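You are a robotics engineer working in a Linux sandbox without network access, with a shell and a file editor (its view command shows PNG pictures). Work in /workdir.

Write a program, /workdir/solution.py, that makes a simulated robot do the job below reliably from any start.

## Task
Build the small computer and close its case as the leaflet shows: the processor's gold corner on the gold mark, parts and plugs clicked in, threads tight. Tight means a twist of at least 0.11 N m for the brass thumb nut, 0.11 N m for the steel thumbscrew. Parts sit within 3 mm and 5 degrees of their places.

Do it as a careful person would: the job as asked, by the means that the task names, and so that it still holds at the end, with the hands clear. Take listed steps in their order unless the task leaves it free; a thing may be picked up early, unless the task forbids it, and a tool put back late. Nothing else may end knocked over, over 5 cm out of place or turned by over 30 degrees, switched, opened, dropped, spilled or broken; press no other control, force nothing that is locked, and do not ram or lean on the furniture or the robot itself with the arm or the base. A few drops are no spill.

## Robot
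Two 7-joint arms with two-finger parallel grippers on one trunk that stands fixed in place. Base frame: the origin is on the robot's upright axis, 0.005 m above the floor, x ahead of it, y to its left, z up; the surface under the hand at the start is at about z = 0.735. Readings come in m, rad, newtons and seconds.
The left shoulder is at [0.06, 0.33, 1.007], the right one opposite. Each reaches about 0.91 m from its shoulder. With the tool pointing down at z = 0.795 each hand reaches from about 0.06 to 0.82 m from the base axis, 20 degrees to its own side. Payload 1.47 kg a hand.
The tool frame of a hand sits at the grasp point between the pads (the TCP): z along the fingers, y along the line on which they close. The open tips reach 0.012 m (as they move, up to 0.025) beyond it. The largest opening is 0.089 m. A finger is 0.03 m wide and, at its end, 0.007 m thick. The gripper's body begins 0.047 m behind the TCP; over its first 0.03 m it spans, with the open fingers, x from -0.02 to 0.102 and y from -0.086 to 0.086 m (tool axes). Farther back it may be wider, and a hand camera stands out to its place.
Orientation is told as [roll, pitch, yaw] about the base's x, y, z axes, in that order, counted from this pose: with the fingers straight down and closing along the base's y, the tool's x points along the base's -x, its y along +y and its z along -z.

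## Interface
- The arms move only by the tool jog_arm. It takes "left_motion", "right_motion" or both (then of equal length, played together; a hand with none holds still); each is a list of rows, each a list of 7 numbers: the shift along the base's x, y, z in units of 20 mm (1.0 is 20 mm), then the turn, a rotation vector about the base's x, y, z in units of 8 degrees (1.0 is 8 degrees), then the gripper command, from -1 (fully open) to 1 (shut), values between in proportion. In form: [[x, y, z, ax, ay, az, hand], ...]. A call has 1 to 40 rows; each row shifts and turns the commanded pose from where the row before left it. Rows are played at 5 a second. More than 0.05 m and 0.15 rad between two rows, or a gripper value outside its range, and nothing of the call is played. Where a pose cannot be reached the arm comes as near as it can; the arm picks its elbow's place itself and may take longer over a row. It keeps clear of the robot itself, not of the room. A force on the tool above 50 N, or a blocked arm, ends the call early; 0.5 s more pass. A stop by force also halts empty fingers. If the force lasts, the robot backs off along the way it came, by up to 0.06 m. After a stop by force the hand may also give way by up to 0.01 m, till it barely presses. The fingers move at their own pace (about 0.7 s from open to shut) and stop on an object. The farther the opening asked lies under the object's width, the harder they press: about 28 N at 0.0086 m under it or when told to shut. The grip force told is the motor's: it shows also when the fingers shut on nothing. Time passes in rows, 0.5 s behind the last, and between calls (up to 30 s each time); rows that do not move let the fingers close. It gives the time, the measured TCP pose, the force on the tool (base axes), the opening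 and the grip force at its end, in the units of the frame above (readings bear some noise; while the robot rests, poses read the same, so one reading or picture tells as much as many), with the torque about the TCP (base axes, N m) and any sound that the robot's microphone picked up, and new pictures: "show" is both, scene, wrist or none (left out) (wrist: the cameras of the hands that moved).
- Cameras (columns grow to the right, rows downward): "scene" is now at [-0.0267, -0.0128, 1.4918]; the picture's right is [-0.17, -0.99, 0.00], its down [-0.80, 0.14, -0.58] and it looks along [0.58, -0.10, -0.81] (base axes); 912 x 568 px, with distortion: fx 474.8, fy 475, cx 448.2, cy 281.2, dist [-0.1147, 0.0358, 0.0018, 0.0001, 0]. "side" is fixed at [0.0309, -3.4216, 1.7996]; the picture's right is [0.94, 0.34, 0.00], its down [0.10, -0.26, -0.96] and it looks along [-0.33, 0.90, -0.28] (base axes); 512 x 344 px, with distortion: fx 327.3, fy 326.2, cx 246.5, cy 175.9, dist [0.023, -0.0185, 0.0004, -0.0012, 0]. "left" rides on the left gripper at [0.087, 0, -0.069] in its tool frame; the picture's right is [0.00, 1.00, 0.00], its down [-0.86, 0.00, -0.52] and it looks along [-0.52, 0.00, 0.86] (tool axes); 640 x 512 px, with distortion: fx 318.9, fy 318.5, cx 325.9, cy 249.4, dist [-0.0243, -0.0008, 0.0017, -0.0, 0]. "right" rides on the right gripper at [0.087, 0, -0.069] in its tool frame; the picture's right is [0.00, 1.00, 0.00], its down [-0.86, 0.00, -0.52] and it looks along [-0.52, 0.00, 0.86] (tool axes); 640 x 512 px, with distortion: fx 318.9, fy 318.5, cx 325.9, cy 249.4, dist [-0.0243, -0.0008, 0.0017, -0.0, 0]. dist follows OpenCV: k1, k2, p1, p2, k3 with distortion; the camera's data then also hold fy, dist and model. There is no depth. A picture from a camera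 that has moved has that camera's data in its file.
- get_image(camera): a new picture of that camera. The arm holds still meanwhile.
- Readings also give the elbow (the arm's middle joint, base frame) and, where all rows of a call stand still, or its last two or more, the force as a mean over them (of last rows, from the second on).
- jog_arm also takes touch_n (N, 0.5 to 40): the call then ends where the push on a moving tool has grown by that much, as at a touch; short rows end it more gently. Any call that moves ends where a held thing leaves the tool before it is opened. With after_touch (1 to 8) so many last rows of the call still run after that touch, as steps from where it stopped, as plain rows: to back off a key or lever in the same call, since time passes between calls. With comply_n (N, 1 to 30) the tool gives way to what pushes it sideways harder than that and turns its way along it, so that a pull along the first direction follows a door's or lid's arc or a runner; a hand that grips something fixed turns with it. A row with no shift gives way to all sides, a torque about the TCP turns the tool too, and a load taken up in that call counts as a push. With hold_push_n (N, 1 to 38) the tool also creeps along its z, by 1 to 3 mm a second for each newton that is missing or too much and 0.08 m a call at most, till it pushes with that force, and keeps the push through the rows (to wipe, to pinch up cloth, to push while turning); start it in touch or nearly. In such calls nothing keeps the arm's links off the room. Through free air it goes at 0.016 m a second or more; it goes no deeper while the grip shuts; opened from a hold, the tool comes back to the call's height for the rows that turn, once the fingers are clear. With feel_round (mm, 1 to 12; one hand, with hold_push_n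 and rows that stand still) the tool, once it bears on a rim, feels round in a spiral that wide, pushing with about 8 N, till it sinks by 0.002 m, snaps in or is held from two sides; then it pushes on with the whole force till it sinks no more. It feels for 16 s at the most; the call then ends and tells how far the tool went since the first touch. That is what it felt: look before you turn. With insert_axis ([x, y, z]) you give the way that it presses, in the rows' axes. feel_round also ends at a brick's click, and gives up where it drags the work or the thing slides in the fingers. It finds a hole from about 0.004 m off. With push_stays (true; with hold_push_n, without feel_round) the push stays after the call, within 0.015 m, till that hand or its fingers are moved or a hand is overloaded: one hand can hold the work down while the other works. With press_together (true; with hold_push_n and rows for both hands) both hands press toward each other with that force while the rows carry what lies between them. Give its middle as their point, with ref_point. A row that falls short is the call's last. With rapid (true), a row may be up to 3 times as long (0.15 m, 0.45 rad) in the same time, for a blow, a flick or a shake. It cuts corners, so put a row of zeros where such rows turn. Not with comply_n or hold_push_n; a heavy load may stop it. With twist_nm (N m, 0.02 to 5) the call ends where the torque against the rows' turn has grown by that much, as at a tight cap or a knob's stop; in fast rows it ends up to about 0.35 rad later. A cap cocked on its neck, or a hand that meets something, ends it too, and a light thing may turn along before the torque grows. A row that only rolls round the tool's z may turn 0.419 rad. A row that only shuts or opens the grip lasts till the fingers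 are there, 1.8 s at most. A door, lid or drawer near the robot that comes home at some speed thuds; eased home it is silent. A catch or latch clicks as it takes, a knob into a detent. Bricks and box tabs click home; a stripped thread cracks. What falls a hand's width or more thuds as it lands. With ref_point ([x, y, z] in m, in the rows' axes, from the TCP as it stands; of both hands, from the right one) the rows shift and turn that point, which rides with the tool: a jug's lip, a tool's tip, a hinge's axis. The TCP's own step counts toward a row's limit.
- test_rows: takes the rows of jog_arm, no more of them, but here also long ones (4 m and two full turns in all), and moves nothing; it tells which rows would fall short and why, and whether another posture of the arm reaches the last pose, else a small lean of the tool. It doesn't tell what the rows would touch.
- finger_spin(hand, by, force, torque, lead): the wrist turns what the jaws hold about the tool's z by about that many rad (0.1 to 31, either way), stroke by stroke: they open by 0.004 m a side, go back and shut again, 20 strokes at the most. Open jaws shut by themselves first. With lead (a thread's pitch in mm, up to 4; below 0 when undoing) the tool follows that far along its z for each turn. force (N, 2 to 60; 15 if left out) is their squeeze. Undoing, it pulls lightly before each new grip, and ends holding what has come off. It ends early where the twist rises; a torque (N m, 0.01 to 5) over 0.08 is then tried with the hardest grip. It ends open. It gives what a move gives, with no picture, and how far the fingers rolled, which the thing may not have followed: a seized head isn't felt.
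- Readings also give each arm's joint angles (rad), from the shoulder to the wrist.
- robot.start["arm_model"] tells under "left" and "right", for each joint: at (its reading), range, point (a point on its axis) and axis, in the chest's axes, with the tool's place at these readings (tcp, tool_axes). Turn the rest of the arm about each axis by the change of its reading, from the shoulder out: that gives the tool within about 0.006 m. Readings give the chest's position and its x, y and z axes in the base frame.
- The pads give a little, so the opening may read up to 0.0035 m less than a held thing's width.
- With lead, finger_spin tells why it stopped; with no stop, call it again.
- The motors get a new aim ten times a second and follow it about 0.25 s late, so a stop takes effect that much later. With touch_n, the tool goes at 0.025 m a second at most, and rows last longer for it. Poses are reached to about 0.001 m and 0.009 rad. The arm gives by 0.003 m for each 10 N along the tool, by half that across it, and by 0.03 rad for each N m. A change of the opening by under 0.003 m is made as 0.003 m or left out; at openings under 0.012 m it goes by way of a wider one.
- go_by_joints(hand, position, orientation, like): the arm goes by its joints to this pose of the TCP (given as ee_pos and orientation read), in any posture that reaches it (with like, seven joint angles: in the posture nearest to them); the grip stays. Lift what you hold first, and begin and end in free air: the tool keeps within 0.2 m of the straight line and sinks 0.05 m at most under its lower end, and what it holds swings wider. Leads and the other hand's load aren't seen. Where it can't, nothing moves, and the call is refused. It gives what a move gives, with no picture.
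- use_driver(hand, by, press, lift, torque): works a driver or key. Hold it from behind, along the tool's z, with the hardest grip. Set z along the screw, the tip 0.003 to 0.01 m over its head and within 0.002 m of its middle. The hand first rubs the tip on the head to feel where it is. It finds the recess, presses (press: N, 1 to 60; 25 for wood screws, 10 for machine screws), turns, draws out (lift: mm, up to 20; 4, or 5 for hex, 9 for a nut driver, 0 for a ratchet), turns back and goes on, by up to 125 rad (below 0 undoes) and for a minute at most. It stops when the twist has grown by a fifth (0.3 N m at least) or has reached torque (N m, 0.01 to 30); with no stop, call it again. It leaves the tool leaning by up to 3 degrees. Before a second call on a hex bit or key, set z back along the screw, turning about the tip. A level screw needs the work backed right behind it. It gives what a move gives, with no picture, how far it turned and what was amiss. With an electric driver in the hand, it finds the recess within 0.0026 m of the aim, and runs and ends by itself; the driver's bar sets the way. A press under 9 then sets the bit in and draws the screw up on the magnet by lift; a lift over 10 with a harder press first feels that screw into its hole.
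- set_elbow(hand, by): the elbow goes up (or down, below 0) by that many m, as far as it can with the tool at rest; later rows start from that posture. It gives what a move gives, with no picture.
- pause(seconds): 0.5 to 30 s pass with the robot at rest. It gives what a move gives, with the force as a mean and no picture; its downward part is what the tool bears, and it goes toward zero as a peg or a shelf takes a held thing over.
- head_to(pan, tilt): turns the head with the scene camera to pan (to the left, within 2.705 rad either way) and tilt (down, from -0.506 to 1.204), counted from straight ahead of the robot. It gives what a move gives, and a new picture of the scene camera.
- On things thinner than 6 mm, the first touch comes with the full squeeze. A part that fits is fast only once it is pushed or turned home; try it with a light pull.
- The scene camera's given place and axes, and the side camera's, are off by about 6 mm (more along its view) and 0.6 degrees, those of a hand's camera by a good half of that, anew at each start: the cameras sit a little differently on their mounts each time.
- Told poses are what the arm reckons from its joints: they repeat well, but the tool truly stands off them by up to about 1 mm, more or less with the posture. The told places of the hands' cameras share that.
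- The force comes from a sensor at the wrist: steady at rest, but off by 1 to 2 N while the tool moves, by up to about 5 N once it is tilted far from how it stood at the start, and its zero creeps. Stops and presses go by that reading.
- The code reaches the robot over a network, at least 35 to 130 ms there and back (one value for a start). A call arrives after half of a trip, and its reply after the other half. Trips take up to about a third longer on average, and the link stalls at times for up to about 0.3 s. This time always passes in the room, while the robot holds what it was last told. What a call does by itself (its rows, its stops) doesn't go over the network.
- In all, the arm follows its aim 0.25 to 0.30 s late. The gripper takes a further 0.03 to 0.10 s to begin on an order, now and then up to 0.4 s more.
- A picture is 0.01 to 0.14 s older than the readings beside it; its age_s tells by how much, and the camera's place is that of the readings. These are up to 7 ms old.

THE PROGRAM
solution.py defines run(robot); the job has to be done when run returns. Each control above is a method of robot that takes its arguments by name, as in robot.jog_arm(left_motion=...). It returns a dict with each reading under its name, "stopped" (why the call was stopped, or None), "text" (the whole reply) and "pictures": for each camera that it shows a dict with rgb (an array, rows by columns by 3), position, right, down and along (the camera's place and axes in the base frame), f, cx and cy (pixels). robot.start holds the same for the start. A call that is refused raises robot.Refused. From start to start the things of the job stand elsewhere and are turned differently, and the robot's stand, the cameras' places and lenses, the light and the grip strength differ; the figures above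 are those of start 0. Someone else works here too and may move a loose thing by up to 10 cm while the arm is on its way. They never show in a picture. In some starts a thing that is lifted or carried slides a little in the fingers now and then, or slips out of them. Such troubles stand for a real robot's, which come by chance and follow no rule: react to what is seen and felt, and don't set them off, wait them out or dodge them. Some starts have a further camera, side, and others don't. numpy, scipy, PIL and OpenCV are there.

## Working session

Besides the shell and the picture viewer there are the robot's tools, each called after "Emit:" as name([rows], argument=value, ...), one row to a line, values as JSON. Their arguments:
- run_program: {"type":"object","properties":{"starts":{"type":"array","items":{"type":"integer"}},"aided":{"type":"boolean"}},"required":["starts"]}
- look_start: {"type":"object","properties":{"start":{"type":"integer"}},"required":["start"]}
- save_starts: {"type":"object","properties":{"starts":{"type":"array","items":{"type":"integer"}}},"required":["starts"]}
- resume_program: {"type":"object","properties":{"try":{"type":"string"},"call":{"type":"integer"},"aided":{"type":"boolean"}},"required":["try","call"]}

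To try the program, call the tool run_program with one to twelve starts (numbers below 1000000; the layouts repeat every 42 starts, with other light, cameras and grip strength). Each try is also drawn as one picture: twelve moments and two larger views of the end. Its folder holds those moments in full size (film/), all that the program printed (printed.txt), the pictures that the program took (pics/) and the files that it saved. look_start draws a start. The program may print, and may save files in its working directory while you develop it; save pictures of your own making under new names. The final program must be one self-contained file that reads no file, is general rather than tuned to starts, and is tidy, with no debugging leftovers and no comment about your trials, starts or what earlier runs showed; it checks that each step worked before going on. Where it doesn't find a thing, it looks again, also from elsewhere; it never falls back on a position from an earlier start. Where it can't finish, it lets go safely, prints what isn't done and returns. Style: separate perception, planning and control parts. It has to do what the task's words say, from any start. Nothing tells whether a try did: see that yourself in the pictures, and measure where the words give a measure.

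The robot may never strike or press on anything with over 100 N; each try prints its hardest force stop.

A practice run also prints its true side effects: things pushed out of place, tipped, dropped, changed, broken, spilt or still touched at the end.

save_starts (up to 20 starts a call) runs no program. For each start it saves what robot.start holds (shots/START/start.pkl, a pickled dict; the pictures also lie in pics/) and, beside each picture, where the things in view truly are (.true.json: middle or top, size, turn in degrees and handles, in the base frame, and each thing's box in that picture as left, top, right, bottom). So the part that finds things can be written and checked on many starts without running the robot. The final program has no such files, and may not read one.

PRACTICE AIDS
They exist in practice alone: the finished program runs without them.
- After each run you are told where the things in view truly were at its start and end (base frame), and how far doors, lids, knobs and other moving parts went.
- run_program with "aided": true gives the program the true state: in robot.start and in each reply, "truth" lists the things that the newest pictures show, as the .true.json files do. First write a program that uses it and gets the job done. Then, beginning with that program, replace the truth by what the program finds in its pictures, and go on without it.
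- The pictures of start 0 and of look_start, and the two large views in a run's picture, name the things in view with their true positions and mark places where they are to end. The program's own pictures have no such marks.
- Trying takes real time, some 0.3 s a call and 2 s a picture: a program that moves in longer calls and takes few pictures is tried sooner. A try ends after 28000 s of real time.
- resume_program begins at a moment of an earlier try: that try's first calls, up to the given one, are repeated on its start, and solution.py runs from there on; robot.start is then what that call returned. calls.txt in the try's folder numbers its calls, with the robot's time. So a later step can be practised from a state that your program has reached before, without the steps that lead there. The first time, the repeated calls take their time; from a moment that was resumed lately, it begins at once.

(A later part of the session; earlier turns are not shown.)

```bash
cd /workdir && cat src/d_vision.py src/m_paths.py
```

```text
# ======================================================================================
# Perception: pictures, and fitting shapes to the edges in them
# ======================================================================================

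LUMA = np.array([0.3, 0.5, 0.2], np.float32)


class View:
    """A picture of a hand's camera. `mount` is that camera's calibrated error, shared by its views."""

    def __init__(self, picture, mount, blinds):
        self.rgb = np.ascontiguousarray(picture["rgb"], np.uint8)
        axes = np.array([picture["right"], picture["down"], picture["along"]]).T
        self.told = pose(Rotation.from_matrix(axes).as_matrix(), picture["position"])
        self.K = np.array([[picture["f"], 0, picture["cx"]], [0, picture.get("fy", picture["f"]), picture["cy"]], [0, 0, 1]])
        self.dist = np.array(picture.get("dist", np.zeros(5)), float)
        self.mount, self.blinds = mount, blinds

    @classmethod
    def imagined(cls, T):
        """A blank view from a camera pose, for telling what would be in sight."""
        blank = dict(zip(("right", "down", "along", "position"), T[:3].T), rgb=np.zeros((512, 640, 3), np.uint8), f=320, cx=320, cy=256)
        return cls(blank, np.eye(4), FLOOR[:0])

    @property
    def T(self):
        return self.told @ self.mount

    @property
    def eye(self):
        return self.T[:3, 3]

    def correct(self, change):
        self.told, self.blinds = change @ self.told, self.blinds.at(change)

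    def project(self, points):
        local = apply(inverse(self.T), points)
        x, y = np.moveaxis(np.clip(local[..., :2] / np.maximum(local[..., 2:], 1e-4), -1.6, 1.6), -1, 0)
        k1, k2, p1, p2 = self.dist[:4]
        r2 = x * x + y * y
        bulge = 1 + k1 * r2 + k2 * r2 * r2
        return np.stack([self.K[0, 0] * (x * bulge + 2 * p1 * x * y + p2 * (r2 + 2 * x * x)) + self.K[0, 2],
                         self.K[1, 1] * (y * bulge + p1 * (r2 + 2 * y * y) + 2 * p2 * x * y) + self.K[1, 2]], -1)

    def shows(self, pixels, border=3):
        return np.all((pixels >= border) & (pixels < np.array(self.rgb.shape[1::-1]) - 1 - border), -1)

    def sample(self, pixels):
        """Colours at a two-dimensional array of pixels."""
        low, high = np.maximum(pixels.min((0, 1)) - 3, 0).astype(int), (pixels.max((0, 1)) + 4).astype(int)
        smooth = cv2.GaussianBlur(self.rgb[low[1]:high[1], low[0]:high[0]].astype(np.float32), (0, 0), 0.6)
        return cv2.remap(smooth, (pixels - low).astype(np.float32), None, cv2.INTER_LINEAR, borderMode=cv2.BORDER_REPLICATE)


class Edges:
    """The edges of a placed shape that one view shows, with the change of colour expected across each."""
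    STEP = 0.5

    def __init__(self, view, shape, scenery, spacing):
        eye, focal = view.eye, view.K[0, 0]
        points, tangents, owners = shape.outline(eye, spacing / focal)
        keep = view.shows(view.project(points)) & (np.abs(np.sum(unit(points - eye) * tangents, 1)) < 0.95)
        points, tangents, owners = points[keep], tangents[keep], owners[keep]
        depth = np.linalg.norm(points - eye, axis=1)
        rays = unit(points - eye)
        across = unit(np.cross(rays, tangents))
        world = Shape.join([shape, scenery, view.blinds])
        distance, index, normal = (a.reshape(2, len(points), *a.shape[1:]) for a in
                                   world.cast(eye, np.concatenate([rays + s * across / focal for s in (-0.2, 0.2)])))
        colour = world.colour[index] * (0.62 + 0.38 * normal[..., 2:])
        contrast = 2 * (colour[1] - colour[0]) / (colour.sum(0) + 40) * (index.min(0) >= 0)[:, None]
        keep = ((distance.min(0) > depth * (1 - 3 / focal)) & (index == owners).any(0)
                & ((np.abs(contrast).max(1) > 0.15) | (np.sum(normal[0] * normal[1], 1) < 0.5)))
        self.view, self.points, self.owners, self.contrast = view, points[keep], owners[keep], contrast[keep]
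        self.inward = np.diff((index[:, keep] < len(shape)).astype(int), axis=0)[0]
        self.pixels = view.project(self.points)
        self.along = unit(view.project(self.points + tangents[keep] * 1e-4) - self.pixels)
        self.normal = self.along[:, ::-1] * (1, -1)
        gain = np.sum((view.project(self.points + across[keep] * 1e-4) - self.pixels) * self.normal, 1) / 1e-4
        self.normal *= np.sign(gain)[:, None]
        self.pull = across[keep] * np.abs(gain)[:, None]
        self.weight = np.clip(np.abs(self.contrast).max(1) / 0.6, 0.35, 1)

    def jacobian(self, T):
        """Pixels that each edge moves across itself for a shift and turn of the shape in its own frame."""
        pull = self.pull @ T[:3, :3]
        return np.c_[pull, np.cross(apply(inverse(T), self.points), pull)]

    def response(self, reach):
        """How much the picture looks like each edge at offsets of up to `reach` pixels across it."""
        count = int(reach / self.STEP) + 1
        if not len(self.points):
            return np.zeros((0, 2 * count - 1), np.float32)
        line = self.pixels[:, None] + self.normal[:, None] * (np.arange(-count, count + 1) * self.STEP)[:, None]
        profile = self.view.sample(np.concatenate([line + s * self.along[:, None] for s in (-1, 0, 1)], 1))
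        profile = profile.reshape(len(line), 3, -1, 3).mean(1)
        slope = (profile[:, 2:] - profile[:, :-2]) / (profile.mean(1, keepdims=True) + 20)
        light, expected = slope @ LUMA, self.contrast @ LUMA
        light = np.where(np.abs(expected)[:, None] > 0.55, np.maximum(light * np.sign(expected)[:, None], 0), 0.7 * np.abs(light))
        tint = self.contrast - self.contrast.mean(1, keepdims=True)
        tint /= np.maximum(np.linalg.norm(tint, axis=1, keepdims=True), 0.25)
        return np.maximum(light + np.einsum("nsc,nc->ns", slope, tint), 0).astype(np.float32)


def twisted(T, twist):
    return rigid(T @ pose(turn(twist[3:])[:3, :3], twist[:3]))


def twist_between(A, B):
    D = inverse(A) @ B
    return np.r_[D[:3, 3], rotvec_of(D)]


def freedom(T, shifts, turns, frame=None):
    """How far a pose may be off (mm along, degrees about a frame's axes), as twists in its own frame."""
    local = inverse(T) @ (shift(*T[:3, 3]) if frame is None else frame)
    axes, origin = local[:3, :3].T, local[:3, 3]
    twists = np.block([[axes, np.zeros((3, 3))], [np.cross(origin, axes), axes]])
    sizes = np.r_[np.broadcast_to(shifts, 3) * MM, np.broadcast_to(turns, 3) * DEG]
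    return (twists * sizes[:, None])[sizes > 0]


def peaks(response):
    """Offsets (pixels) and strengths (0 to 1) of the local maxima in rows of edge responses."""
    before, here, after = response[:, :-2], response[:, 1:-1], response[:, 2:]
    is_peak = (here > before) & (here >= after)
    nudge = np.clip((after - before) / (2 * np.maximum(2 * here - before - after, 1e-6)), -0.5, 0.5)
    offsets = (np.arange(here.shape[1]) - here.shape[1] // 2 + nudge) * Edges.STEP
    return offsets, is_peak * here ** 2 / (here ** 2 + 0.05 ** 2)


@dataclass
class Fit:
    """A fitted pose; support is the share of the expected edges that the pictures show in place."""
    T: np.ndarray
    support: float = 0.0
    count: int = 0
    covariance: np.ndarray = None
    colour: float = 0.0

    @property
    def merit(self):
        return self.support * (0.3 + self.colour) * min(1, self.count / 80)


def search_edges(edges, T, free, tries):
    """The offsets (in units of the freedom, up to two) at which the edges best meet the pictures."""
    J = np.concatenate([e.jacobian(T) for e in edges]) @ free.T
    weight = np.concatenate([e.weight for e in edges])
    sway = np.sqrt(np.mean(J ** 2, 0))
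    reach = float(np.clip(2.2 * np.linalg.norm(J, axis=1).max(), 4, 45))
    response = np.concatenate([e.response(reach) for e in edges])
    thin = slice(None, None, 1 + len(J) // 400)
    J, weight, response = J[thin].astype(np.float32), weight[thin].astype(np.float32), response[thin]
    response = response / (response + 0.08)
    response -= 0.6 * ndimage.uniform_filter1d(response, 17, axis=1)
    rows, random = np.arange(len(J)) * response.shape[1], np.random.default_rng(0)
    offsets = np.vstack([np.zeros(len(free)), random.uniform(-2, 2, (2500, len(free)))])
    mesh = (np.prod(np.maximum(4 * sway, 1)) / len(offsets)) ** (1 / max(1, np.sum(4 * sway > 1)))
    for blur in (max(mesh, 1), max(mesh / 2, 0.7), max(mesh / 4, 0.4)):
        table = ndimage.maximum_filter1d(response, 1 + 2 * int(blur), axis=1).ravel()
        cells = np.clip(offsets.astype(np.float32) @ J.T / Edges.STEP + response.shape[1] / 2, 0, response.shape[1] - 1)
        ranked, best = offsets[np.argsort(-(table[cells.astype(np.int32) + rows] @ weight))[:200]], []
        while len(ranked) and len(best) < 6:
            best.append(ranked[0])
            ranked = ranked[np.linalg.norm((ranked - ranked[0]) * sway, axis=1) > max(1.2, blur)]
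        scatter = random.normal(size=(150 * len(best), len(free))) * np.minimum(0.7 * blur / (sway + 1e-6), 0.7)
        offsets = np.vstack([best, np.clip(np.repeat(best, 150, 0) + scatter, -2.3, 2.3)])
    return best[:tries]


def settle_edges(edges, T, free, offset, reach):
    """Robust least squares from an offset: the step to take, the support and the step's covariance."""
    J = np.concatenate([e.jacobian(T) for e in edges]) @ free.T
    weight = np.concatenate([e.weight for e in edges])
    places, strength = peaks(np.concatenate([e.response(reach) for e in edges]))
    step, rows = np.zeros(len(free)), np.arange(len(J))
    for width in np.geomspace(reach / 2.5, 0.6, 6):
        pull = strength / (1 + ((places - (J @ step)[:, None]) / width) ** 2) ** 2
        nearest = pull.argmax(1)
        weighted = J.T * (pull[rows, nearest] * weight) * 2
        information = weighted @ J + np.eye(len(free))
        step = np.linalg.solve(information, weighted @ places[rows, nearest] - offset)
    met = strength * np.exp(-((places - (J @ step)[:, None]) / 0.9) ** 4)
    return step, met.max(1) @ weight / weight.sum(), np.linalg.inv(information)


def fit_shape(shape, guess, free, views, scenery, spacing=4.0, tries=1):
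    """The pose near a guess, within the given freedom, at which the shape's edges meet the pictures."""
    def edges_at(offset):
        T = twisted(guess, offset @ free)
        edges = [Edges(view, shape.at(T), scenery, spacing) for view in views]
        return T, edges, sum(len(e.points) for e in edges)

    best = Fit(guess)
    T, edges, count = edges_at(np.zeros(len(free)))
    if count < 10:
        return best
    for offset in search_edges(edges, T, free, tries) if tries else [np.zeros(len(free))]:
        for reach in (5, 3):
            T, edges, count = edges_at(offset)
            if count < 10:
                break
            step, support, covariance = settle_edges(edges, T, free, offset, reach)
            offset = offset + step
        else:
            if support > best.support:
                best = Fit(twisted(guess, offset @ free), support, count, free.T @ covariance @ free)
    return best
HAND_BALLS = np.array([(0, side * y, z, r) for side in (-1, 1)
                       for y, z, r in ((0.015, 0.005, 0.025), (0.04, -0.005, 0.025), (0.06, -0.055, 0.03))]
                      + [(0, 0, -0.09, 0.055), (0.094, 0, -0.082, 0.025)])
FOLLOW_LIMIT = 1.0


class Reach:
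    """Postures and joint paths of one arm that keep off the obstacles and off the other arm's balls."""

    def __init__(self, kinematics, obstacles, other_balls=None, load=None):
        self.kinematics, self.obstacles, self.other_balls = kinematics, obstacles, other_balls
        self.hand_balls = HAND_BALLS if load is None else np.vstack([HAND_BALLS, np.c_[load.corners(), np.full(8, 0.005)]])

    def balls(self, joints):
        """Places (postures by balls) and radii of the balls of the arm, then of the hand and its load."""
        tools, places = self.kinematics.forward(joints)
        return (np.concatenate([places, apply(tools, self.hand_balls[:, :3])], 1),
                np.r_[self.kinematics.ball_radii, self.hand_balls[:, 3]])

    def room(self, joints, with_hand=True):
        """The clearance of each ball in each posture; without the hand, that counts against the other arm only."""
        places, radii = self.balls(joints)
        count = len(radii) if with_hand else len(self.kinematics.ball_radii)
        room = np.ones(places.shape[:2])
        room[:, :count] = self.obstacles.distance(places[:, :count])
        if self.other_balls is not None:
            others, other_radii = self.other_balls
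            apart = cdist(places.reshape(-1, 3), others.reshape(-1, 3)) - np.tile(other_radii, len(others))
            room = np.minimum(room, apart.min(1).reshape(room.shape))
        return room - radii

    def hand_room(self, T):
        """The clearance of the hand and its load at a tool pose, or at each of an array of them."""
        return (self.obstacles.distance(apply(T, self.hand_balls[:, :3])) - self.hand_balls[:, 3]).min(-1)

    def above(self, T):
        """The tool pose, raised until the hand and its load are clear of the obstacles."""
        poses = np.array([shift(z=height) @ T for height in np.arange(0, 0.25, 0.01)])
        room = self.hand_room(poses)
        return poses[np.argmax(room > min(0.02, room.max() - 0.003))]

    def strain(self, joints):
        """How awkward each posture is."""
        swivel = self.kinematics.swivel(self.kinematics.forward(joints)[1])
        return (0.5 * swivel ** 2 + 0.06 * joints[:, 2] ** 2 + 0.04 * joints[:, 4] ** 2
                + 32 * np.maximum(0, 0.25 - self.kinematics.margin(joints)) ** 2
                + 3 * np.maximum(0, 0.8 - joints[:, 3]) + 2 * np.maximum(0, 0.35 - np.abs(joints[:, 5])))

    def posture(self, poses, near=None, pull=0.05):
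        """The best posture at the first pose from which the tool can go straight through the others, and its cost."""
        costs, later = 0, None
        for T in reversed(poses):
            joints = self.kinematics.postures(T)
            if not len(joints):
                return None, np.inf
            own = self.strain(joints)
            keep = np.argsort(own)[:70]
            joints, room = joints[keep], self.room(joints[keep], with_hand=False).min(1)
            own = np.where(room > 0.005, own[keep] / len(poses) + 1500 * np.maximum(0, 0.045 - room) ** 2, np.inf)
            if later is not None:
                change = np.abs(joints[:, None] - later).max(2)
                own += (costs + np.where(change < FOLLOW_LIMIT, change ** 2, np.inf)).min(1)
            costs, later = own, joints
        if near is not None:
            costs = costs + pull * np.abs(later - near).max(1)
        return later[costs.argmin()], costs.min()

    def passable(self, start, end):
        """Whether the straight way between two postures is free."""
        room = self.room(np.linspace(start, end, 4 + int(np.abs(end - start).max() / 0.08)))
        return np.all(room > np.minimum(0.025, room[[0, -1]].min(0) - 0.004))

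    def legs(self, start, end):
        """The straight way between two postures, cut into legs that are as direct as the robot demands."""
        tips, middle = self.kinematics.forward(np.linspace(start, end, 15))[0][:, :3, 3], (start + end) / 2
        if (tips[:, 2].min() > tips[[0, -1], 2].min() - 0.04
                and np.linalg.norm(tips - np.linspace(tips[0], tips[-1], 15), axis=1).max() < 0.17):
            return [end]
        return self.legs(start, middle) + self.legs(middle, end)

    def stopovers(self, start, end):
        """Postures near the way between two others, with the tool raised or drawn in."""
        for arm_share, roll_share in ((0, 0), (1, 1), (0.5, 0.5), (0, 1), (1, 0), (0.5, 0), (0.5, 1)):
            joints = start + (end - start) * np.r_[[arm_share] * 6, roll_share]
            T = self.kinematics.forward(joints)[0][0]
            inward = unit((0.4, self.kinematics.shoulder[1] * 0.7, T[2, 3]) - T[:3, 3])
            for offset in (0 * Z, 0.07 * Z, 0.16 * Z, -0.1 * T[:3, 2], 0.04 * Z + 0.14 * inward, 0.22 * Z + 0.12 * inward):
                options = self.kinematics.postures(shift(*offset) @ T)
                if len(options):
                    options = options[np.argsort(np.sum((options - joints) ** 2, 1))[:30]]
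                    yield options[np.minimum(self.room(options).min(1), 0.04).argmax()]

    def route(self, start, end):
        """Postures to pass through on the way from one to another, or None."""
        if self.passable(start, end):
            return self.legs(start, end)
        nodes = np.array([start, end, *(joints for joints in self.stopovers(start, end) if self.room(joints).min() > 0.015)])
        times = 0.9 + cdist(nodes, nodes)
        for _ in range(250):
            length, before = dijkstra(times, indices=0, return_predecessors=True)
            if not np.isfinite(length[1]):
                break
            path = [1]
            while path[0]:
                path.insert(0, before[path[0]])
            blocked = next((leg for leg in zip(path, path[1:]) if not self.passable(*nodes[list(leg)])), None)
            if blocked is None:
                return [joints for leg in zip(path, path[1:]) for joints in self.legs(*nodes[list(leg)])]
            times[blocked] = np.inf
        return None


def tool_to_see(target, direction, distance, toward):
    """The tool pose that puts the camera at a distance from the target, on the `toward` side of the fingers."""
    sight = facing(-direction, toward, target + direction * distance)
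    return sight @ turn(Z * np.pi / 2) @ turn(X * -8 * DEG) @ inverse(CAMERA_ON_TOOL)
```

```bash
cd /workdir && cat src/a_geometry.py | grep -A1 '^def \|^[A-Z]' | head -120; cat dev/x_stiff.py dev/case2.py dev/t_fan.py dev/fake.py dev/lab.py dev/show.sh dev/dry.sh; ls runs
```

```text
MM = 1e-3
DEG = np.pi / 180
X, Y, Z = np.eye(3)

--
def unit(v):
    return v / np.maximum(np.linalg.norm(v, axis=-1, keepdims=True), 1e-12)
--
def wrap(angle):
    return (angle + np.pi) % (2 * np.pi) - np.pi
--
def pose(rotation=None, position=(0, 0, 0)):
    T = np.eye(4)
--
def shift(x=0.0, y=0.0, z=0.0):
    return pose(position=(x, y, z))
--
def shift_mm(x=0.0, y=0.0, z=0.0):
    return shift(x * MM, y * MM, z * MM)
--
def turn(rotvec):
    return pose(cv2.Rodrigues(np.asarray(rotvec, float))[0])
--
def inverse(T):
    return pose(T[:3, :3].T, -T[:3, :3].T @ T[:3, 3])
--
def rigid(T):
    """The pose without the rounding errors that long chains of products gather."""
--
def apply(T, points):
    """Points moved by a pose, or by each of an array of poses."""
--
def rotvec_of(T):
    return Rotation.from_matrix(T[:3, :3]).as_rotvec()
--
def step_between(A, B):
    """The shift and the turn, in the base's axes, that lead from one pose to another."""
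--
def stepped(T, step):
    return pose((turn(step[3:]) @ T)[:3, :3], T[:3, 3] + step[:3])
--
def yaw_of(T):
    return np.arctan2(T[1, 0], T[0, 0])
--
def flat_pose(x, y, z, yaw):
    return shift(x, y, z) @ turn(Z * yaw)
--
def halfway(A, B):
    return pose((A @ turn(rotvec_of(inverse(A) @ B) / 2))[:3, :3], (A[:3, 3] + B[:3, 3]) / 2)
--
def gap(A, B):
    """Distance and angle between two poses."""
--
def axis_rotations(axis, angles):
    """One rotation matrix about the axis for each angle."""
--
def angle_about(axis, a, b):
    """The angle about the axis that turns a toward b."""
--
def facing(along, toward, position=(0, 0, 0)):
    """The pose whose z is `along` and whose x leans to `toward`."""
--
def bearing(azimuth, tilt=90):
    """The direction that leans from straight up toward an azimuth, both in degrees."""
def run(robot):
    B=Builder(robot); src='/workdir/runs/012_start0/'
    for t,T in zip(B.scene.things,pickle.load(open(src+'found.pkl','rb'))): t.T=T
    D=[];P=[]; rnd=np.random.default_rng(0)
    def rec(h,tag,L=D): L.append(dict(tag=tag,side=h.side,aim=h.aim,T=h.T,q=h.joints,F=h.force,M=h._reading('moment')))
    for h,pts in zip(B.hands,(((0.68,0.16,90),(0.47,0.16,0)),((0.74,-0.24,-90),(0.47,0.16,45)))):
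        B.park(B.planner.partner(h)); h.set_opening(0)
        for x,y,yaw in pts:
            T=facing(-Z,bearing(yaw),(x,y,B.scene.level+0.0244+0.02)); B.go(h,T)
            for k in range(5):
                goal=shift(*rnd.normal(size=2)*0.002,-0.008)@T
                h.glide(T); h.glide(goal,pace=0.02,rest=2); rec(h,(k,0,goal),P)
                for i in range(3):
                    h.glide(shift(*(goal-h.T)[:2,3],-0.0005*(k%2))@h.aim,pace=0.02,rest=2); rec(h,(k,i+1,goal),P)
                h.glide(shift(z=-0.004)@h.aim,pace=0.02,rest=2); rec(h,(k,4,goal),P)
            rec(h,'free'); h.touch(-Z*0.02,3,0.01); rec(h,'touch'); A=h.aim
            u=unit((A[:3,3]-h.kinematics.shoulder)*(1,1,0)); v=np.cross(Z,u)
            for d,o,s in ((3,0,0),(6,0,0),(6,2,0),(12,4,0),(12,4,1.5),(12,4,-1.5),(12,6,0),(12,2,0),(20,6,0),(20,6,2),(20,9,-2),(20,3,0),(28,9,0),(10,3,0),(3,1,0),(0,0,0)):
                h.jog([shift(*(-d*Z-o*u+s*v)*MM)@A],pace=0.02,rest=3); rec(h,(d,o,s))
            h.glide(T)
    pickle.dump((D,P),open('stiff.pkl','wb'))
# anchored views of all runs, in the case frame; tune2(text, views), ortho2(views, ...)
exec(open('/workdir/dev/lab.py').read())
import re
def anchored(runs):
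    out=[]
    for run in sorted(sum((glob.glob(f'/workdir/runs/{r}') for r in runs),[])):
        seen=set()
        for f in sorted(glob.glob(run+'/f_*.pkl')):
            d=pickle.load(open(f,'rb'))
            if len(d['views'])<2: continue
            C=inverse(d['things'][0])
            for k,T in d['views']:
                if k in seen: continue
                seen.add(k); out.append(dict(file=glob.glob(f'{run}/v_{k:03d}_*.pkl')[0],T=C@T,C=C,part=d['part'],fit=C@d['T'],things=[None if t is None else C@t for t in d['things']],run=run[-10:]))
    return out
def opened(a):
    v=load_view(a['file']); v.told=a['T']; v.blinds=v.blinds.at(a['C']); S=Scene(parts_in_order())
    for t,T in zip(S.things,a['things']): t.T=a['fit'] if t.name==a['part'] else T
    v.scene=S; v.part=a['part']; v.run=a['run']; return v
def seeing(A,point,n=20,far=.3,test=lambda a:True):
    point=np.array(point)*MM; out=[]
    for a in sorted(filter(test,A),key=lambda a:np.linalg.norm(a['T'][:3,3]-point)):
        q=apply(inverse(a['T']),point)
        if np.linalg.norm(q)>far or len(out)>=n: break
        if q[2]<=0 or abs(q[0]/q[2])>.85 or abs(q[1]/q[2])>.7: continue
        if sum(np.linalg.norm(o.eye-a['T'][:3,3])<.02 for o in out)>=2: continue
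        v=opened(a); world=Shape.join([v.scene.scenery(v.scene.case),v.blinds])
        if world.cast(v.eye,unit(point-v.eye)[None])[0][0]>np.linalg.norm(q)-.003: out.append(v)
    return out
def tune2(text,views,reaches=(5,4,3,3),sig=3.0,spacing=2.5):
    p=[]
    def sub(m): p.append(float(m.group(1))); return 'p[%d]'%(len(p)-1)
    code=re.sub(r'~(-?[\d.]+)',sub,text); p=np.array(p); p0=p.copy()
    build=lambda p: Shape.of(eval(code,dict(globals(),p=p)))
    S=build(p); rest=CASE[cdist(CASE.centre,S.centre).min(1)>.003]
    for reach in reaches:
        S=build(p); E=[Edges(v,S,Shape.join([rest,v.scene.scenery(v.scene.case)]),spacing) for v in views]
        own=np.concatenate([e.owners for e in E]); P=np.concatenate([e.points for e in E]); J6=np.concatenate([e.jacobian(np.eye(4)) for e in E])
        u=np.einsum('nji,nj->ni',S.R[own],P-S.centre[own])/S.half[own]; J=[]
        for k in range(len(p)):
            q=p.copy(); q[k]+=0.01; S2=build(q); P2=np.einsum('nij,nj->ni',S2.R[own],u*S2.half[own])+S2.centre[own]; J.append(np.sum((P2-P)*J6[:,:3],1)/0.01)
        J=np.array(J).T; w=np.concatenate([e.weight for e in E]); pl,st=peaks(np.concatenate([e.response(reach) for e in E])); rows=np.arange(len(J)); step=np.zeros(len(p))
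        for width in np.geomspace(reach/2,max(0.7,reach/5),6):
            pull=st/(1+((pl-(J@step)[:,None])/width)**2)**2; n=pull.argmax(1); W=J.T*(pull[rows,n]*w); H=W@J+np.eye(len(step))/sig**2
            step=np.linalg.solve(H,W@pl[rows,n]-(p-p0)/sig**2)
        p=p+step
    print(len(views),'views, support %.2f'%((st*(abs(pl-(J@step)[:,None])<0.8)).max(1)@w/w.sum()),re.sub(r'p\[(\d+)\]',lambda m:'%.1f'%p[int(m.group(1))],code))
    return build(p)
def ortho2(v,z,xr,yr,s=8,g=.6):
    A,B=np.meshgrid(np.arange(yr[1],yr[0],-1/s),np.arange(xr[1],xr[0],-1/s)); uv=v.project(np.dstack([B,A,0*A+z])*MM).astype(np.float32)
    return cv2.remap(gam(v.rgb[...,::-1],g),uv[...,0],uv[...,1],cv2.INTER_CUBIC)
def crop(v,point,r,size=260,g=.6):
    c=v.project(np.array(point)*MM); k=r*MM*v.K[0,0]/np.linalg.norm(v.eye-np.array(point)*MM); s=size/(2*k)
    im=upright(v,cv2.warpAffine(gam(v.rgb[...,::-1],g),np.array([[s,0,size/2-s*c[0]],[0,s,size/2-s*c[1]]]),(size,size),flags=cv2.INTER_CUBIC))
    cv2.putText(im,v.run[:3]+'/'+v.run[9:]+' '+v.name[:6],(2,10),0,.35,(0,255,255)); return im
def inhand(A,name,n=8,size=190,pad=12,dots=True,skip=0):
    ims=[]; seen=set()
    for a in A:
        if name in a['part']:
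            key=(a['run'],a['part'],'left' in os.path.basename(a['file']).split('_')[2])
            if key in seen or len(ims)>=n+skip: continue
            seen.add(key); v=opened(a); p=[t for t in v.scene.things if t.name==a['part']][0]
            px=v.project(p.bounds.at(p.T).corners()); lo=np.maximum(px.min(0)-pad,0).astype(int); hi=np.minimum(px.max(0)+pad,(640,512)).astype(int)
            ims.append(overlay(v,p.placed,v.scene.scenery(p),crop=(*lo,*hi),size=size,dots=dots))
    return ims[skip:]
exec(open('/workdir/dev/fits.py').read().split("if __name__")[0])
PHI=np.linspace(0,2*np.pi,112,endpoint=False); RAD=np.array((16,19,22,25))
def ring(x): return np.dstack(np.broadcast_arrays(x,RAD[:,None]*np.cos(PHI),30+RAD[:,None]*np.sin(PHI)))*MM
def evid(v,T,scenery,x0=0):
    eye=apply(inverse(T),v.eye); side=np.sign(eye[0]); out=[]
    for x,k in ((x0,7),(side*12.5,4)):
        P=apply(T,ring(x)); px=v.project(P); world=Shape.join([FAN.at(T),scenery,v.blinds]); idx=world.cast(v.eye,unit(P-v.eye).reshape(-1,3))[1].reshape(4,-1)
        ok=(idx>0)&(idx<len(FAN))&v.shows(px)
        if not ok.any(): return None
        rgb=v.sample(px); b=np.log((rgb[...,2]+10)/(rgb[...,0]+10)) if k==7 else np.log(rgb[...,0]+10); b-=ndimage.uniform_filter1d(b,16,axis=1,mode='wrap')
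        out.append((b*ok*np.exp(7j*PHI)).mean(1) if k==7 else (b*ok)[:,::28].mean())
    return out[0],out[1],side,np.degrees(np.arccos(abs(unit(eye-(0,0,.03))[0]))),np.linalg.norm(eye)
def line(tag,v,T,sc):
    e=evid(v,T,sc)
    if e: z,s,side,ob,d=e; print(tag,'side %+d obl %2d d %.2f strut %5.2f'%(side,ob,d,s),'ph',(np.degrees(np.angle(z))/7%(360/28)).round(0),'k',int(np.degrees(np.angle(z[2]))/7%(360/7)//(360/28)),'amp',(abs(z)*100).round(0))
if __name__=='__main__':
  for run in ('011_start1','014_start0','014_start6'):
    for f in sorted(glob.glob(f'runs/{run}/f_*fan.pkl'))[:4]:
        S,p,V,d=load_fit(run,int(os.path.basename(f).split('_')[1]))
        for v in V: line(run[:3]+run[9:]+' %d'%v.n,v,d['T'],S.scenery(p))
  for run in ('014_start0','014_start6','006_start5'):
    S=Scene(parts_in_order())
    for t,T in zip(S.things,pickle.load(open(f'runs/{run}/found.pkl','rb'))): t.T=T
    p=S.parts[10]; V=load_run(run,pickle.load(open(f'runs/{run}/cal.pkl','rb'))[0],'*survey')
    for v in clearest_views(V,p.placed,S.scenery(p),3): line(run[:3]+run[9:]+' s%d'%v.n,v,p.T,S.scenery(p))
class Fake:
    """kinematic stand-in"""
    class Refused(Exception): pass
    def __init__(s,i):
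        s.start=pickle.load(open(f'/workdir/shots/{i}/start.pkl','rb')); s.d=dict(s.start,stopped=None); s.d.pop('arm_model'); s.H={k:Hand(s,k,s.d) for k in('left','right')}
    def go_by_joints(s,hand,position,orientation,like): s.d.update({hand+'_ee_pos':position,hand+'_orientation':orientation,hand+'_joint angles':like}); s.d['time']+=2.5; s.d['stopped']=None; return dict(s.d)
    def jog_arm(s,**k):
        for side,h in s.H.items():
            T=h.T
            for r in k.get(side+'_motion',[]):
                T=pose((turn(np.array(r[3:6])*8*DEG)@T)[:3,:3],T[:3,3]+np.array(r[:3])*.02); s.d[side+'_width']=max((1-r[6])*WIDEST/2,s.w.get(side,0)); s.d['time']+=.2
            if side+'_motion' in k:
                Q=h.kinematics.postures(T); q=Q[np.abs(Q-h.joints).max(1).argmin()]
                s.go_by_joints(side,T[:3,3],Rotation.from_matrix((T@TOOL_DOWN)[:3,:3]).as_euler('xyz'),q); s.d['time']-=2
        s.last=str(k.keys()); return dict(s.d)
    last=''; w={}
    def finger_spin(s,**k): return dict(s.d,stopped='torque asked')
    def get_image(s,camera): return s.d
def dry(i,run,only=()):
    global save_view
    save_view=lambda *a:None
    R=Fake(i); B=Builder(R); S=B.scene; F=pickle.load(open(f'/workdir/runs/{run}/found.pkl','rb'))
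    def fc(v): S.case.T=F[0]; S.bench.T=F[1]; S.leaflet.T=F[0]@shift(.18,.33); return True
    def ff(v):
        log('views',len(v))
        for t,T in zip(S.things,F): t.T=T
        return True
    S.find_case=fc; S.calibrate=lambda v:True; S.find_fixtures=ff; S.find_loose=lambda *a:None; S.follow=lambda *a,**k:True; S.anchor=lambda v:[np.eye(4)]*len(v)
    g=B.grasp
    def grasp(st,p,*a): R.w[st.hand.side]=st.grip.width; return g(st,p,*a)
    B.grasp=grasp; S.settle=lambda *a:None; sd=B.screw_down; B.screw_down=lambda *a:sd(*a) or True; ph=B.press_home; B.press_home=lambda p:ph(p) or B.planner.pressing(p) is not None
    B.survey()
    for p in S.parts:
        t=time.time(); log('PART',p.name)
        try:
            if not only or any(o in p.name for o in only): B.install(p)
        except Exception as e: log('FAILED',p.name,e if isinstance(e,Failed) else traceback.format_exc())
        for h in B.hands: h.part=None
        p.T=S.case.T@p.seat; p.seated=True; p.home=('case',p.seat); log('  cpu %.1f'%(time.time()-t))
    log('calls',NCALL[0],'time',R.d['time']); return B
def state(i,upto=None):
    """builder with the scene of start i, parts before `upto` seated, hands parked"""
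    global save_view
    save_view=lambda *a:None
    run=sorted(glob.glob(f'/workdir/runs/*_start{i}/found.pkl'))[-1]
    R=Fake(i); B=Builder(R); S=B.scene
    for t,T in zip(S.things,pickle.load(open(run,'rb'))): t.T=T
    for h in B.hands: h.swing(B.planner.parked[h])
    for p in S.parts:
        if upto is None or upto in p.name: return B,S,B.planner,p
        p.T=S.case.T@p.seat; p.seated=True; p.home=('case',p.seat)
import glob,os,sys,pickle,time
os.makedirs('/tmp/t',exist_ok=True); os.chdir('/tmp/t')
for _f in sorted(glob.glob('/workdir/src/*.py'))+['/workdir/dev/devlog.py']: exec(compile(open(_f).read(),_f,'exec'))
os.chdir('/workdir'); sys.path.insert(0,'/workdir/dev')
from tools import mont
np.set_printoptions(precision=2,suppress=True,linewidth=200,legacy='1.25')
log=print
def load_view(f,mounts=None):
    d=pickle.load(open(f,'rb')); v=View.__new__(View); v.__dict__.update(d); v.blinds=Shape(*d['blinds']); v.mount=np.eye(4) if mounts is None else mounts[v.side]; v.name=os.path.basename(f)[2:-4]; v.n=int(v.name.split('_')[0]); return v
def load_run(run,mounts=None,pat='*'):
    return sorted((load_view(f,mounts) for f in glob.glob(f'/workdir/runs/{run}/v_{pat}.pkl')),key=lambda v:v.n)
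def gam(im,g=0.7): return (255*(im/255.)**g).astype(np.uint8)
def upright(v,im):
    d=v.T[2,:2] if v.T[2,2]>-0.95 else v.T[0,:2]
    if abs(d[1])>abs(d[0]): return np.ascontiguousarray(im if d[1]<0 else im[::-1,::-1])
    return np.ascontiguousarray(np.rot90(im,1 if d[0]>0 else -1))
def onz(v,uv,z):
    n=cv2.undistortPoints(np.array(uv,float).reshape(-1,1,2),v.K,v.dist).reshape(-1,2); r=np.c_[n,np.ones(len(n))]@v.T[:3,:3].T
    return v.eye+r*((z-v.eye[2])/r[:,2])[:,None]
def overlay(v,S,scenery,scale=3,g=0.7,crop=None,pad=8,size=None,dots=True):
    e=Edges(v,S,scenery,2.5)
    if not len(e.points): crop=crop or (0,0,640,512)
    x0,y0,x1,y1=crop or (*np.maximum(e.pixels.min(0)-pad,0).astype(int),*(e.pixels.max(0)+pad).astype(int))
    if size: scale=size/max(x1-x0,y1-y0)
    im=cv2.resize(gam(v.rgb[y0:y1,x0:x1,::-1],g),None,fx=scale,fy=scale,interpolation=cv2.INTER_CUBIC)
    if len(e.points) and dots:
        pl,st=peaks(e.response(3)); ok=(st*(abs(pl)<0.8)).max(1)>0.4
        for q,o in zip((e.pixels-(x0,y0)+.5)*scale-.5,ok): cv2.circle(im,tuple((q*8).astype(int)),7 if scale>1.5 else 3,(255,255,0) if o else (255,0,255),-1,cv2.LINE_8,3)
    return upright(v,im)
#!/bin/bash
# show.sh run [from-pattern] [to-pattern]: compact log
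sed -n "/^PART.*$2/,/^PART.*${3:-zzzz}/p" /workdir/runs/$1/log.txt | sed 's/  */ /g; s/\[ /[/g; s/ \]/]/g' | grep -vE "^ (anchor|spots|swept)|^ #[0-9]+ t=[0-9.]+ [LR] (go_|jog) p .* w [0-9.]+ *$" | sed "s/ p \[[^]]*\] err \(\[[^]]*\]\|None\)//; s/ t=[0-9.]*//; s/stopped in row [0-9]* ([a-z]* hand): //" | cut -c1-${W:-200}
#!/bin/bash
cd /workdir; export OMP_NUM_THREADS=1 OPENBLAS_NUM_THREADS=1
python3 dev/t_dry.py "$@" 2>&1 | tee /tmp/dry_$1.out | grep -vE "^      #|over seat|down\?|clicked|started|centre by|RESULT|FELT|top at|cpu" | sed 's/\[[^]]*\]//g' | tr -d '\n' | sed 's/PART/\n/g; s/== /\n==/g; s/  */ /g' | grep -E "==|pick|FAILED" | cut -c1-${W:-190}
002_start8
003_start0
004_start0
004_start1
004_start2
005_start0
006_start0
006_start2
006_start5
006_start9
007_start9
008_start1
008_start10
008_start11
008_start3
008_start4
008_start6
008_start7
008_start8
009_start0
010_start0
011_start0
011_start1
012_start0
012_start1
012_start2
012_start3
013_start0
014_start0
014_start1
014_start6
014_start7
```

```bash
cd /workdir && cat dev/fits.py src/b_solids.py | head -170; ls runs/01[1-4]*/f_*fan.pkl | tr '\n' ' '
```

```text
# usage: fits.py run n1 n2 ... [size=..] [cols=..] ; overlays of noted fits
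exec(open('/workdir/dev/lab.py').read())
def load_fit(run,n):
    d=pickle.load(open(sorted(glob.glob(f'/workdir/runs/{run}/f_{int(n):03d}_*.pkl'))[0],'rb')); S=Scene(parts_in_order())
    for t,T in zip(S.things,d['things']): t.T=T
    p=[p for p in S.things if p.name==d['part']][0]; V=[]
    for k,T in d['views']:
        v=load_view(glob.glob(f'/workdir/runs/{run}/v_{k:03d}_*.pkl')[0]); v.told=T; V.append(v)
    return S,p,V,d
if __name__=='__main__' and sys.argv[0].endswith('fits.py'):
    o=dict(size=300,cols=4,pad=25,dots=1); o.update({a.split('=')[0]:int(a.split('=')[1]) for a in sys.argv if '=' in a}); ims=[]
    for a in sys.argv[1:]:
        if 'start' in a: run=a
        elif '=' not in a:
          for n in ([a] if a.isdigit() else sorted({int(os.path.basename(f).split('_')[1]) for f in glob.glob(f'/workdir/runs/{run}/f_*{a}*.pkl')})):
            S,p,V,d=load_fit(run,n)
            for v in V:
                px=v.project(p.bounds.at(d['T']).corners()); lo=np.maximum(px.min(0)-o['pad'],0).astype(int); hi=np.minimum(px.max(0)+o['pad'],(640,512)).astype(int)
                ims.append(overlay(v,p.shape.at(d['T']),S.scenery(p),crop=(*lo,*hi),size=o['size'],dots=o['dots']))
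    mont(ims,o['cols'],1)
@dataclass
class Solid:
    """A box, or a cylinder along its own z. Only sharp ones are fitted; only hard ones collide."""
    T: np.ndarray
    half: np.ndarray
    colour: tuple
    round: bool = False
    sharp: bool = True
    hard: bool = True


def span(middle, size):
    return middle - size / 2, middle + size / 2


def box(x, y, z, colour, **flags):
    """A box from its extents in mm; a single number is a size about zero."""
    low, high = np.array([span(0, e) if np.isscalar(e) else sorted(e) for e in (x, y, z)]).T * MM
    return [Solid(shift(*(low + high) / 2), (high - low) / 2, colour, **flags)]


def rod(x, y, z, diameter, colour, **flags):
    return box(span(x, diameter), span(y, diameter), z, colour, round=True, **flags)


def well(x, y, z, wall, colour, **flags):
    """Four walls round an opening."""
    wide = (y[0] - wall, y[1] + wall)
    return (box((x[0] - wall, x[0]), wide, z, colour, **flags) + box((x[1], x[1] + wall), wide, z, colour, **flags)
            + box(x, (wide[0], y[0]), z, colour, **flags) + box(x, (y[1], wide[1]), z, colour, **flags))


def moved(T, solids):
    return [Solid(T @ s.T, s.half, s.colour, s.round, s.sharp, s.hard) for s in solids]


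class Shape:
    """A set of solids, held as arrays for casting rays and measuring clearances."""
    FIELDS = ("T", "half", "colour", "round", "sharp", "hard")
    CORNERS = np.array(list(itertools.product((-1, 1), repeat=3)))

    def __init__(self, T, half, colour, is_round, sharp, hard):
        self.T, self.half, self.colour, self.round, self.sharp, self.hard = T, half, colour, is_round, sharp, hard
        self.R, self.centre, self.radius = T[:, :3, :3], T[:, :3, 3], np.linalg.norm(half, axis=1)

    @classmethod
    def of(cls, *groups):
        return cls(*(np.array([getattr(s, name) for group in groups for s in group]) for name in cls.FIELDS))

    @classmethod
    def join(cls, shapes):
        return cls(*(np.concatenate([getattr(s, name) for s in shapes]) for name in cls.FIELDS))

    def __len__(self):
        return len(self.T)

    def __getitem__(self, which):
        return Shape(*(getattr(self, name)[which] for name in self.FIELDS))

    def at(self, T):
        return Shape(T @ self.T, self.half, self.colour, self.round, self.sharp, self.hard)

    def corners(self):
        return (np.einsum("nij,nkj->nki", self.R, self.half[:, None] * self.CORNERS) + self.centre[:, None]).reshape(-1, 3)

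    def bounds(self):
        """The one box, along the frame's axes, that holds all the solids."""
        corners = self.corners() / MM
        return Shape.of(box(*zip(corners.min(0), corners.max(0)), self.colour[0], sharp=False))

    def distance(self, points):
        """How far each point is from the nearest solid, taken as a box."""
        beyond = np.array([np.abs(points @ axis - np.sum(self.centre.T * axis, 0)) - half for axis, half in zip(self.R.T, self.half.T)])
        return (np.sqrt(np.sum(np.maximum(beyond, 0) ** 2, 0)) + np.minimum(beyond.max(0), 0)).min(-1)

    def cast(self, origin, rays):
        """For each unit ray: the distance to the first solid, its index (-1: none) and the normal there."""
        toward = self.centre - origin
        beyond = np.sum(toward ** 2, 1) - self.radius ** 2
        ray, solid = np.nonzero(rays @ toward.T >= np.where(beyond > 0, np.sqrt(np.abs(beyond)), -np.inf))
        start, half, is_round = -np.einsum("nji,nj->ni", self.R, toward)[solid], self.half[solid], self.round[solid]
        way = np.einsum("nji,nj->ni", self.R[solid], rays[ray]) + 1e-12
        middle, extent = -start / way, half / np.abs(way)
        o, d = start[is_round, :2], way[is_round, :2]
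        speed = np.sum(d * d, 1)
        nearest = -np.sum(o * d, 1) / speed
        chord = nearest ** 2 - (np.sum(o * o, 1) - half[is_round, 0] ** 2) / speed
        middle[is_round, :2] = nearest[:, None]
        extent[is_round, :2] = (np.sign(chord) * np.sqrt(np.abs(chord)))[:, None]
        enter = middle - extent
        near = enter.max(1)
        hits = np.flatnonzero((near < (middle + extent).min(1)) & (near > 0))
        hits = hits[np.argsort(-near[hits])]
        first = np.full(len(rays), -1)
        first[ray[hits]] = hits
        found = first >= 0
        first = first[found]
        face = enter[first].argmax(1)
        local = -np.sign(way[first]) * np.eye(3)[face]
        curved = is_round[first] & (face < 2)
        local[curved] = unit((start[first] + way[first] * near[first, None]) * (1, 1, 0))[curved]
        distance, index, normal = np.full(len(rays), np.inf), np.full(len(rays), -1), np.zeros((len(rays), 3))
        distance[found], index[found] = near[first], solid[first]
        normal[found] = np.einsum("nij,nj->ni", self.R[solid[first]], local)
        return distance, index, normal

    def outline(self, eye, spacing):
        """Points on the edges of the sharp solids, spaced by an angle from the eye: place, tangent, solid."""
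        points, tangents, owners = [], [], []
        for i in np.flatnonzero(self.sharp):
            half, seen_from = self.half[i], self.R[i].T @ (eye - self.centre[i])
            step = spacing * max(np.linalg.norm(seen_from), 0.08)
            along = [(np.arange(n) + 0.5) / n * 2 - 1 if n else np.zeros(0) for n in (2 * half / step + 0.3).astype(int)]
            if self.round[i]:
                angles = np.linspace(0, 2 * np.pi, max(8, int(2 * np.pi * half[0] / step)), endpoint=False)
                grazing = np.arctan2(seen_from[1], seen_from[0]) \
                    + np.array([-1, 1]) * np.arccos(min(1, half[0] / (np.hypot(*seen_from[:2]) + 1e-9)))
                a = np.r_[angles, angles, np.repeat(grazing, len(along[2]))]
                p = np.c_[np.cos(a), np.sin(a), np.r_[np.repeat((-1, 1), len(angles)), along[2], along[2]]]
                t = np.where((np.abs(p[:, 2:]) == 1), p[:, [1, 0, 2]] * (-1, 1, 0), Z)
            else:
                axis = np.repeat(np.arange(3), [4 * len(a) for a in along])
                p = np.c_[np.repeat(np.concatenate(along), 4), np.tile(self.CORNERS[:4, 1:], (len(axis) // 4, 1))]
                p, t = np.take_along_axis(p, (np.arange(3) - axis[:, None]) % 3, 1), np.eye(3)[axis]
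            points.append((p * half) @ self.R[i].T + self.centre[i])
            tangents.append(t @ self.R[i].T)
            owners.append(np.full(len(p), i))
        return np.concatenate(points), np.concatenate(tangents), np.concatenate(owners)

    def clearance(self, other, enough=0.03):
        """A lower bound of the distance to another shape (below 0: they overlap), by separating axes."""
        offset = np.einsum("bji,abj->abi", other.R, self.centre[:, None] - other.centre)
        rough = np.linalg.norm(np.maximum(np.abs(offset) - other.half, 0), axis=2) - self.radius[:, None]
        a, b = np.nonzero((rough < enough) & self.hard[:, None] & other.hard)
        if not len(a):
            return enough
        A, B = self.R[a].transpose(0, 2, 1), other.R[b].transpose(0, 2, 1)
        axes = np.concatenate([A, B, unit(np.cross(A[:, :, None], B[:, None]).reshape(-1, 9, 3) + 1e-7)], 1)

        def extent(R, half, is_round):
            parts = np.abs(axes @ R) * half[:, None]
            return np.where(is_round[:, None], np.hypot(parts[..., 0], parts[..., 1]), parts[..., :2].sum(2)) + parts[..., 2]

        apart = np.abs(np.einsum("nki,ni->nk", axes, self.centre[a] - other.centre[b])) \
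            - extent(self.R[a], self.half[a], self.round[a]) - extent(other.R[b], other.half[b], other.round[b])
        return min(enough, apart.max(1).min())
runs/011_start0/f_287_case-fan.pkl runs/011_start0/f_292_case-fan.pkl runs/011_start0/f_299_case-fan.pkl runs/011_start1/f_277_case-fan.pkl runs/011_start1/f_282_case-fan.pkl runs/011_start1/f_288_case-fan.pkl runs/011_start1/f_300_case-fan.pkl runs/011_start1/f_308_case-fan.pkl runs/012_start0/f_364_case-fan.pkl runs/012_start0/f_369_case-fan.pkl runs/012_start0/f_375_case-fan.pkl runs/012_start0/f_389_case-fan.pkl runs/012_start0/f_410_case-fan.pkl runs/012_start1/f_352_case-fan.pkl runs/012_start1/f_357_case-fan.pkl runs/012_start1/f_365_case-fan.pkl runs/012_start1/f_381_case-fan.pkl runs/012_start1/f_384_case-fan.pkl runs/012_start1/f_405_case-fan.pkl runs/012_start2/f_312_case-fan.pkl runs/012_start2/f_317_case-fan.pkl runs/012_start2/f_322_case-fan.pkl runs/012_start2/f_335_case-fan.pkl runs/012_start2/f_357_case-fan.pkl runs/014_start0/f_597_case-fan.pkl runs/014_start0/f_602_case-fan.pkl runs/014_start0/f_610_case-fan.pkl runs/014_start0/f_622_case-fan.pkl runs/014_start0/f_636_case-fan.pkl runs/014_start0/f_657_case-fan.pkl runs/014_start0/f_667_case-fan.pkl runs/014_start0/f_681_case-fan.pkl runs/014_start0/f_702_case-fan.pkl runs/014_start0/f_712_case-fan.pkl runs/014_start0/f_726_case-fan.pkl runs/014_start1/f_590_case-fan.pkl runs/014_start1/f_595_case-fan.pkl runs/014_start1/f_601_case-fan.pkl runs/014_start1/f_616_case-fan.pkl runs/014_start1/f_644_case-fan.pkl runs/014_start1/f_665_case-fan.pkl runs/014_start1/f_677_case-fan.pkl runs/014_start1/f_691_case-fan.pkl runs/014_start1/f_712_case-fan.pkl runs/014_start1/f_723_case-fan.pkl runs/014_start1/f_737_case-fan.pkl runs/014_start6/f_594_case-fan.pkl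 runs/014_start6/f_599_case-fan.pkl runs/014_start6/f_605_case-fan.pkl runs/014_start6/f_618_case-fan.pkl runs/014_start6/f_632_case-fan.pkl runs/014_start6/f_655_case-fan.pkl runs/014_start6/f_665_case-fan.pkl runs/014_start6/f_678_case-fan.pkl runs/014_start6/f_699_case-fan.pkl runs/014_start7/f_609_case-fan.pkl runs/014_start7/f_614_case-fan.pkl runs/014_start7/f_620_case-fan.pkl runs/014_start7/f_635_case-fan.pkl runs/014_start7/f_652_case-fan.pkl runs/014_start7/f_673_case-fan.pkl runs/014_start7/f_684_case-fan.pkl runs/014_start7/f_698_case-fan.pkl runs/014_start7/f_720_case-fan.pkl runs/014_start7/f_731_case-fan.pkl runs/014_start7/f_744_case-fan.pkl 
```

```bash
cd /workdir && python3 dev/fits.py 011_start1 277 282 288 300 014_start0 597 602 610 622 014_start6 594 605 size=270 cols=5 dots=0 pad=4
```

```text
(no output)
```

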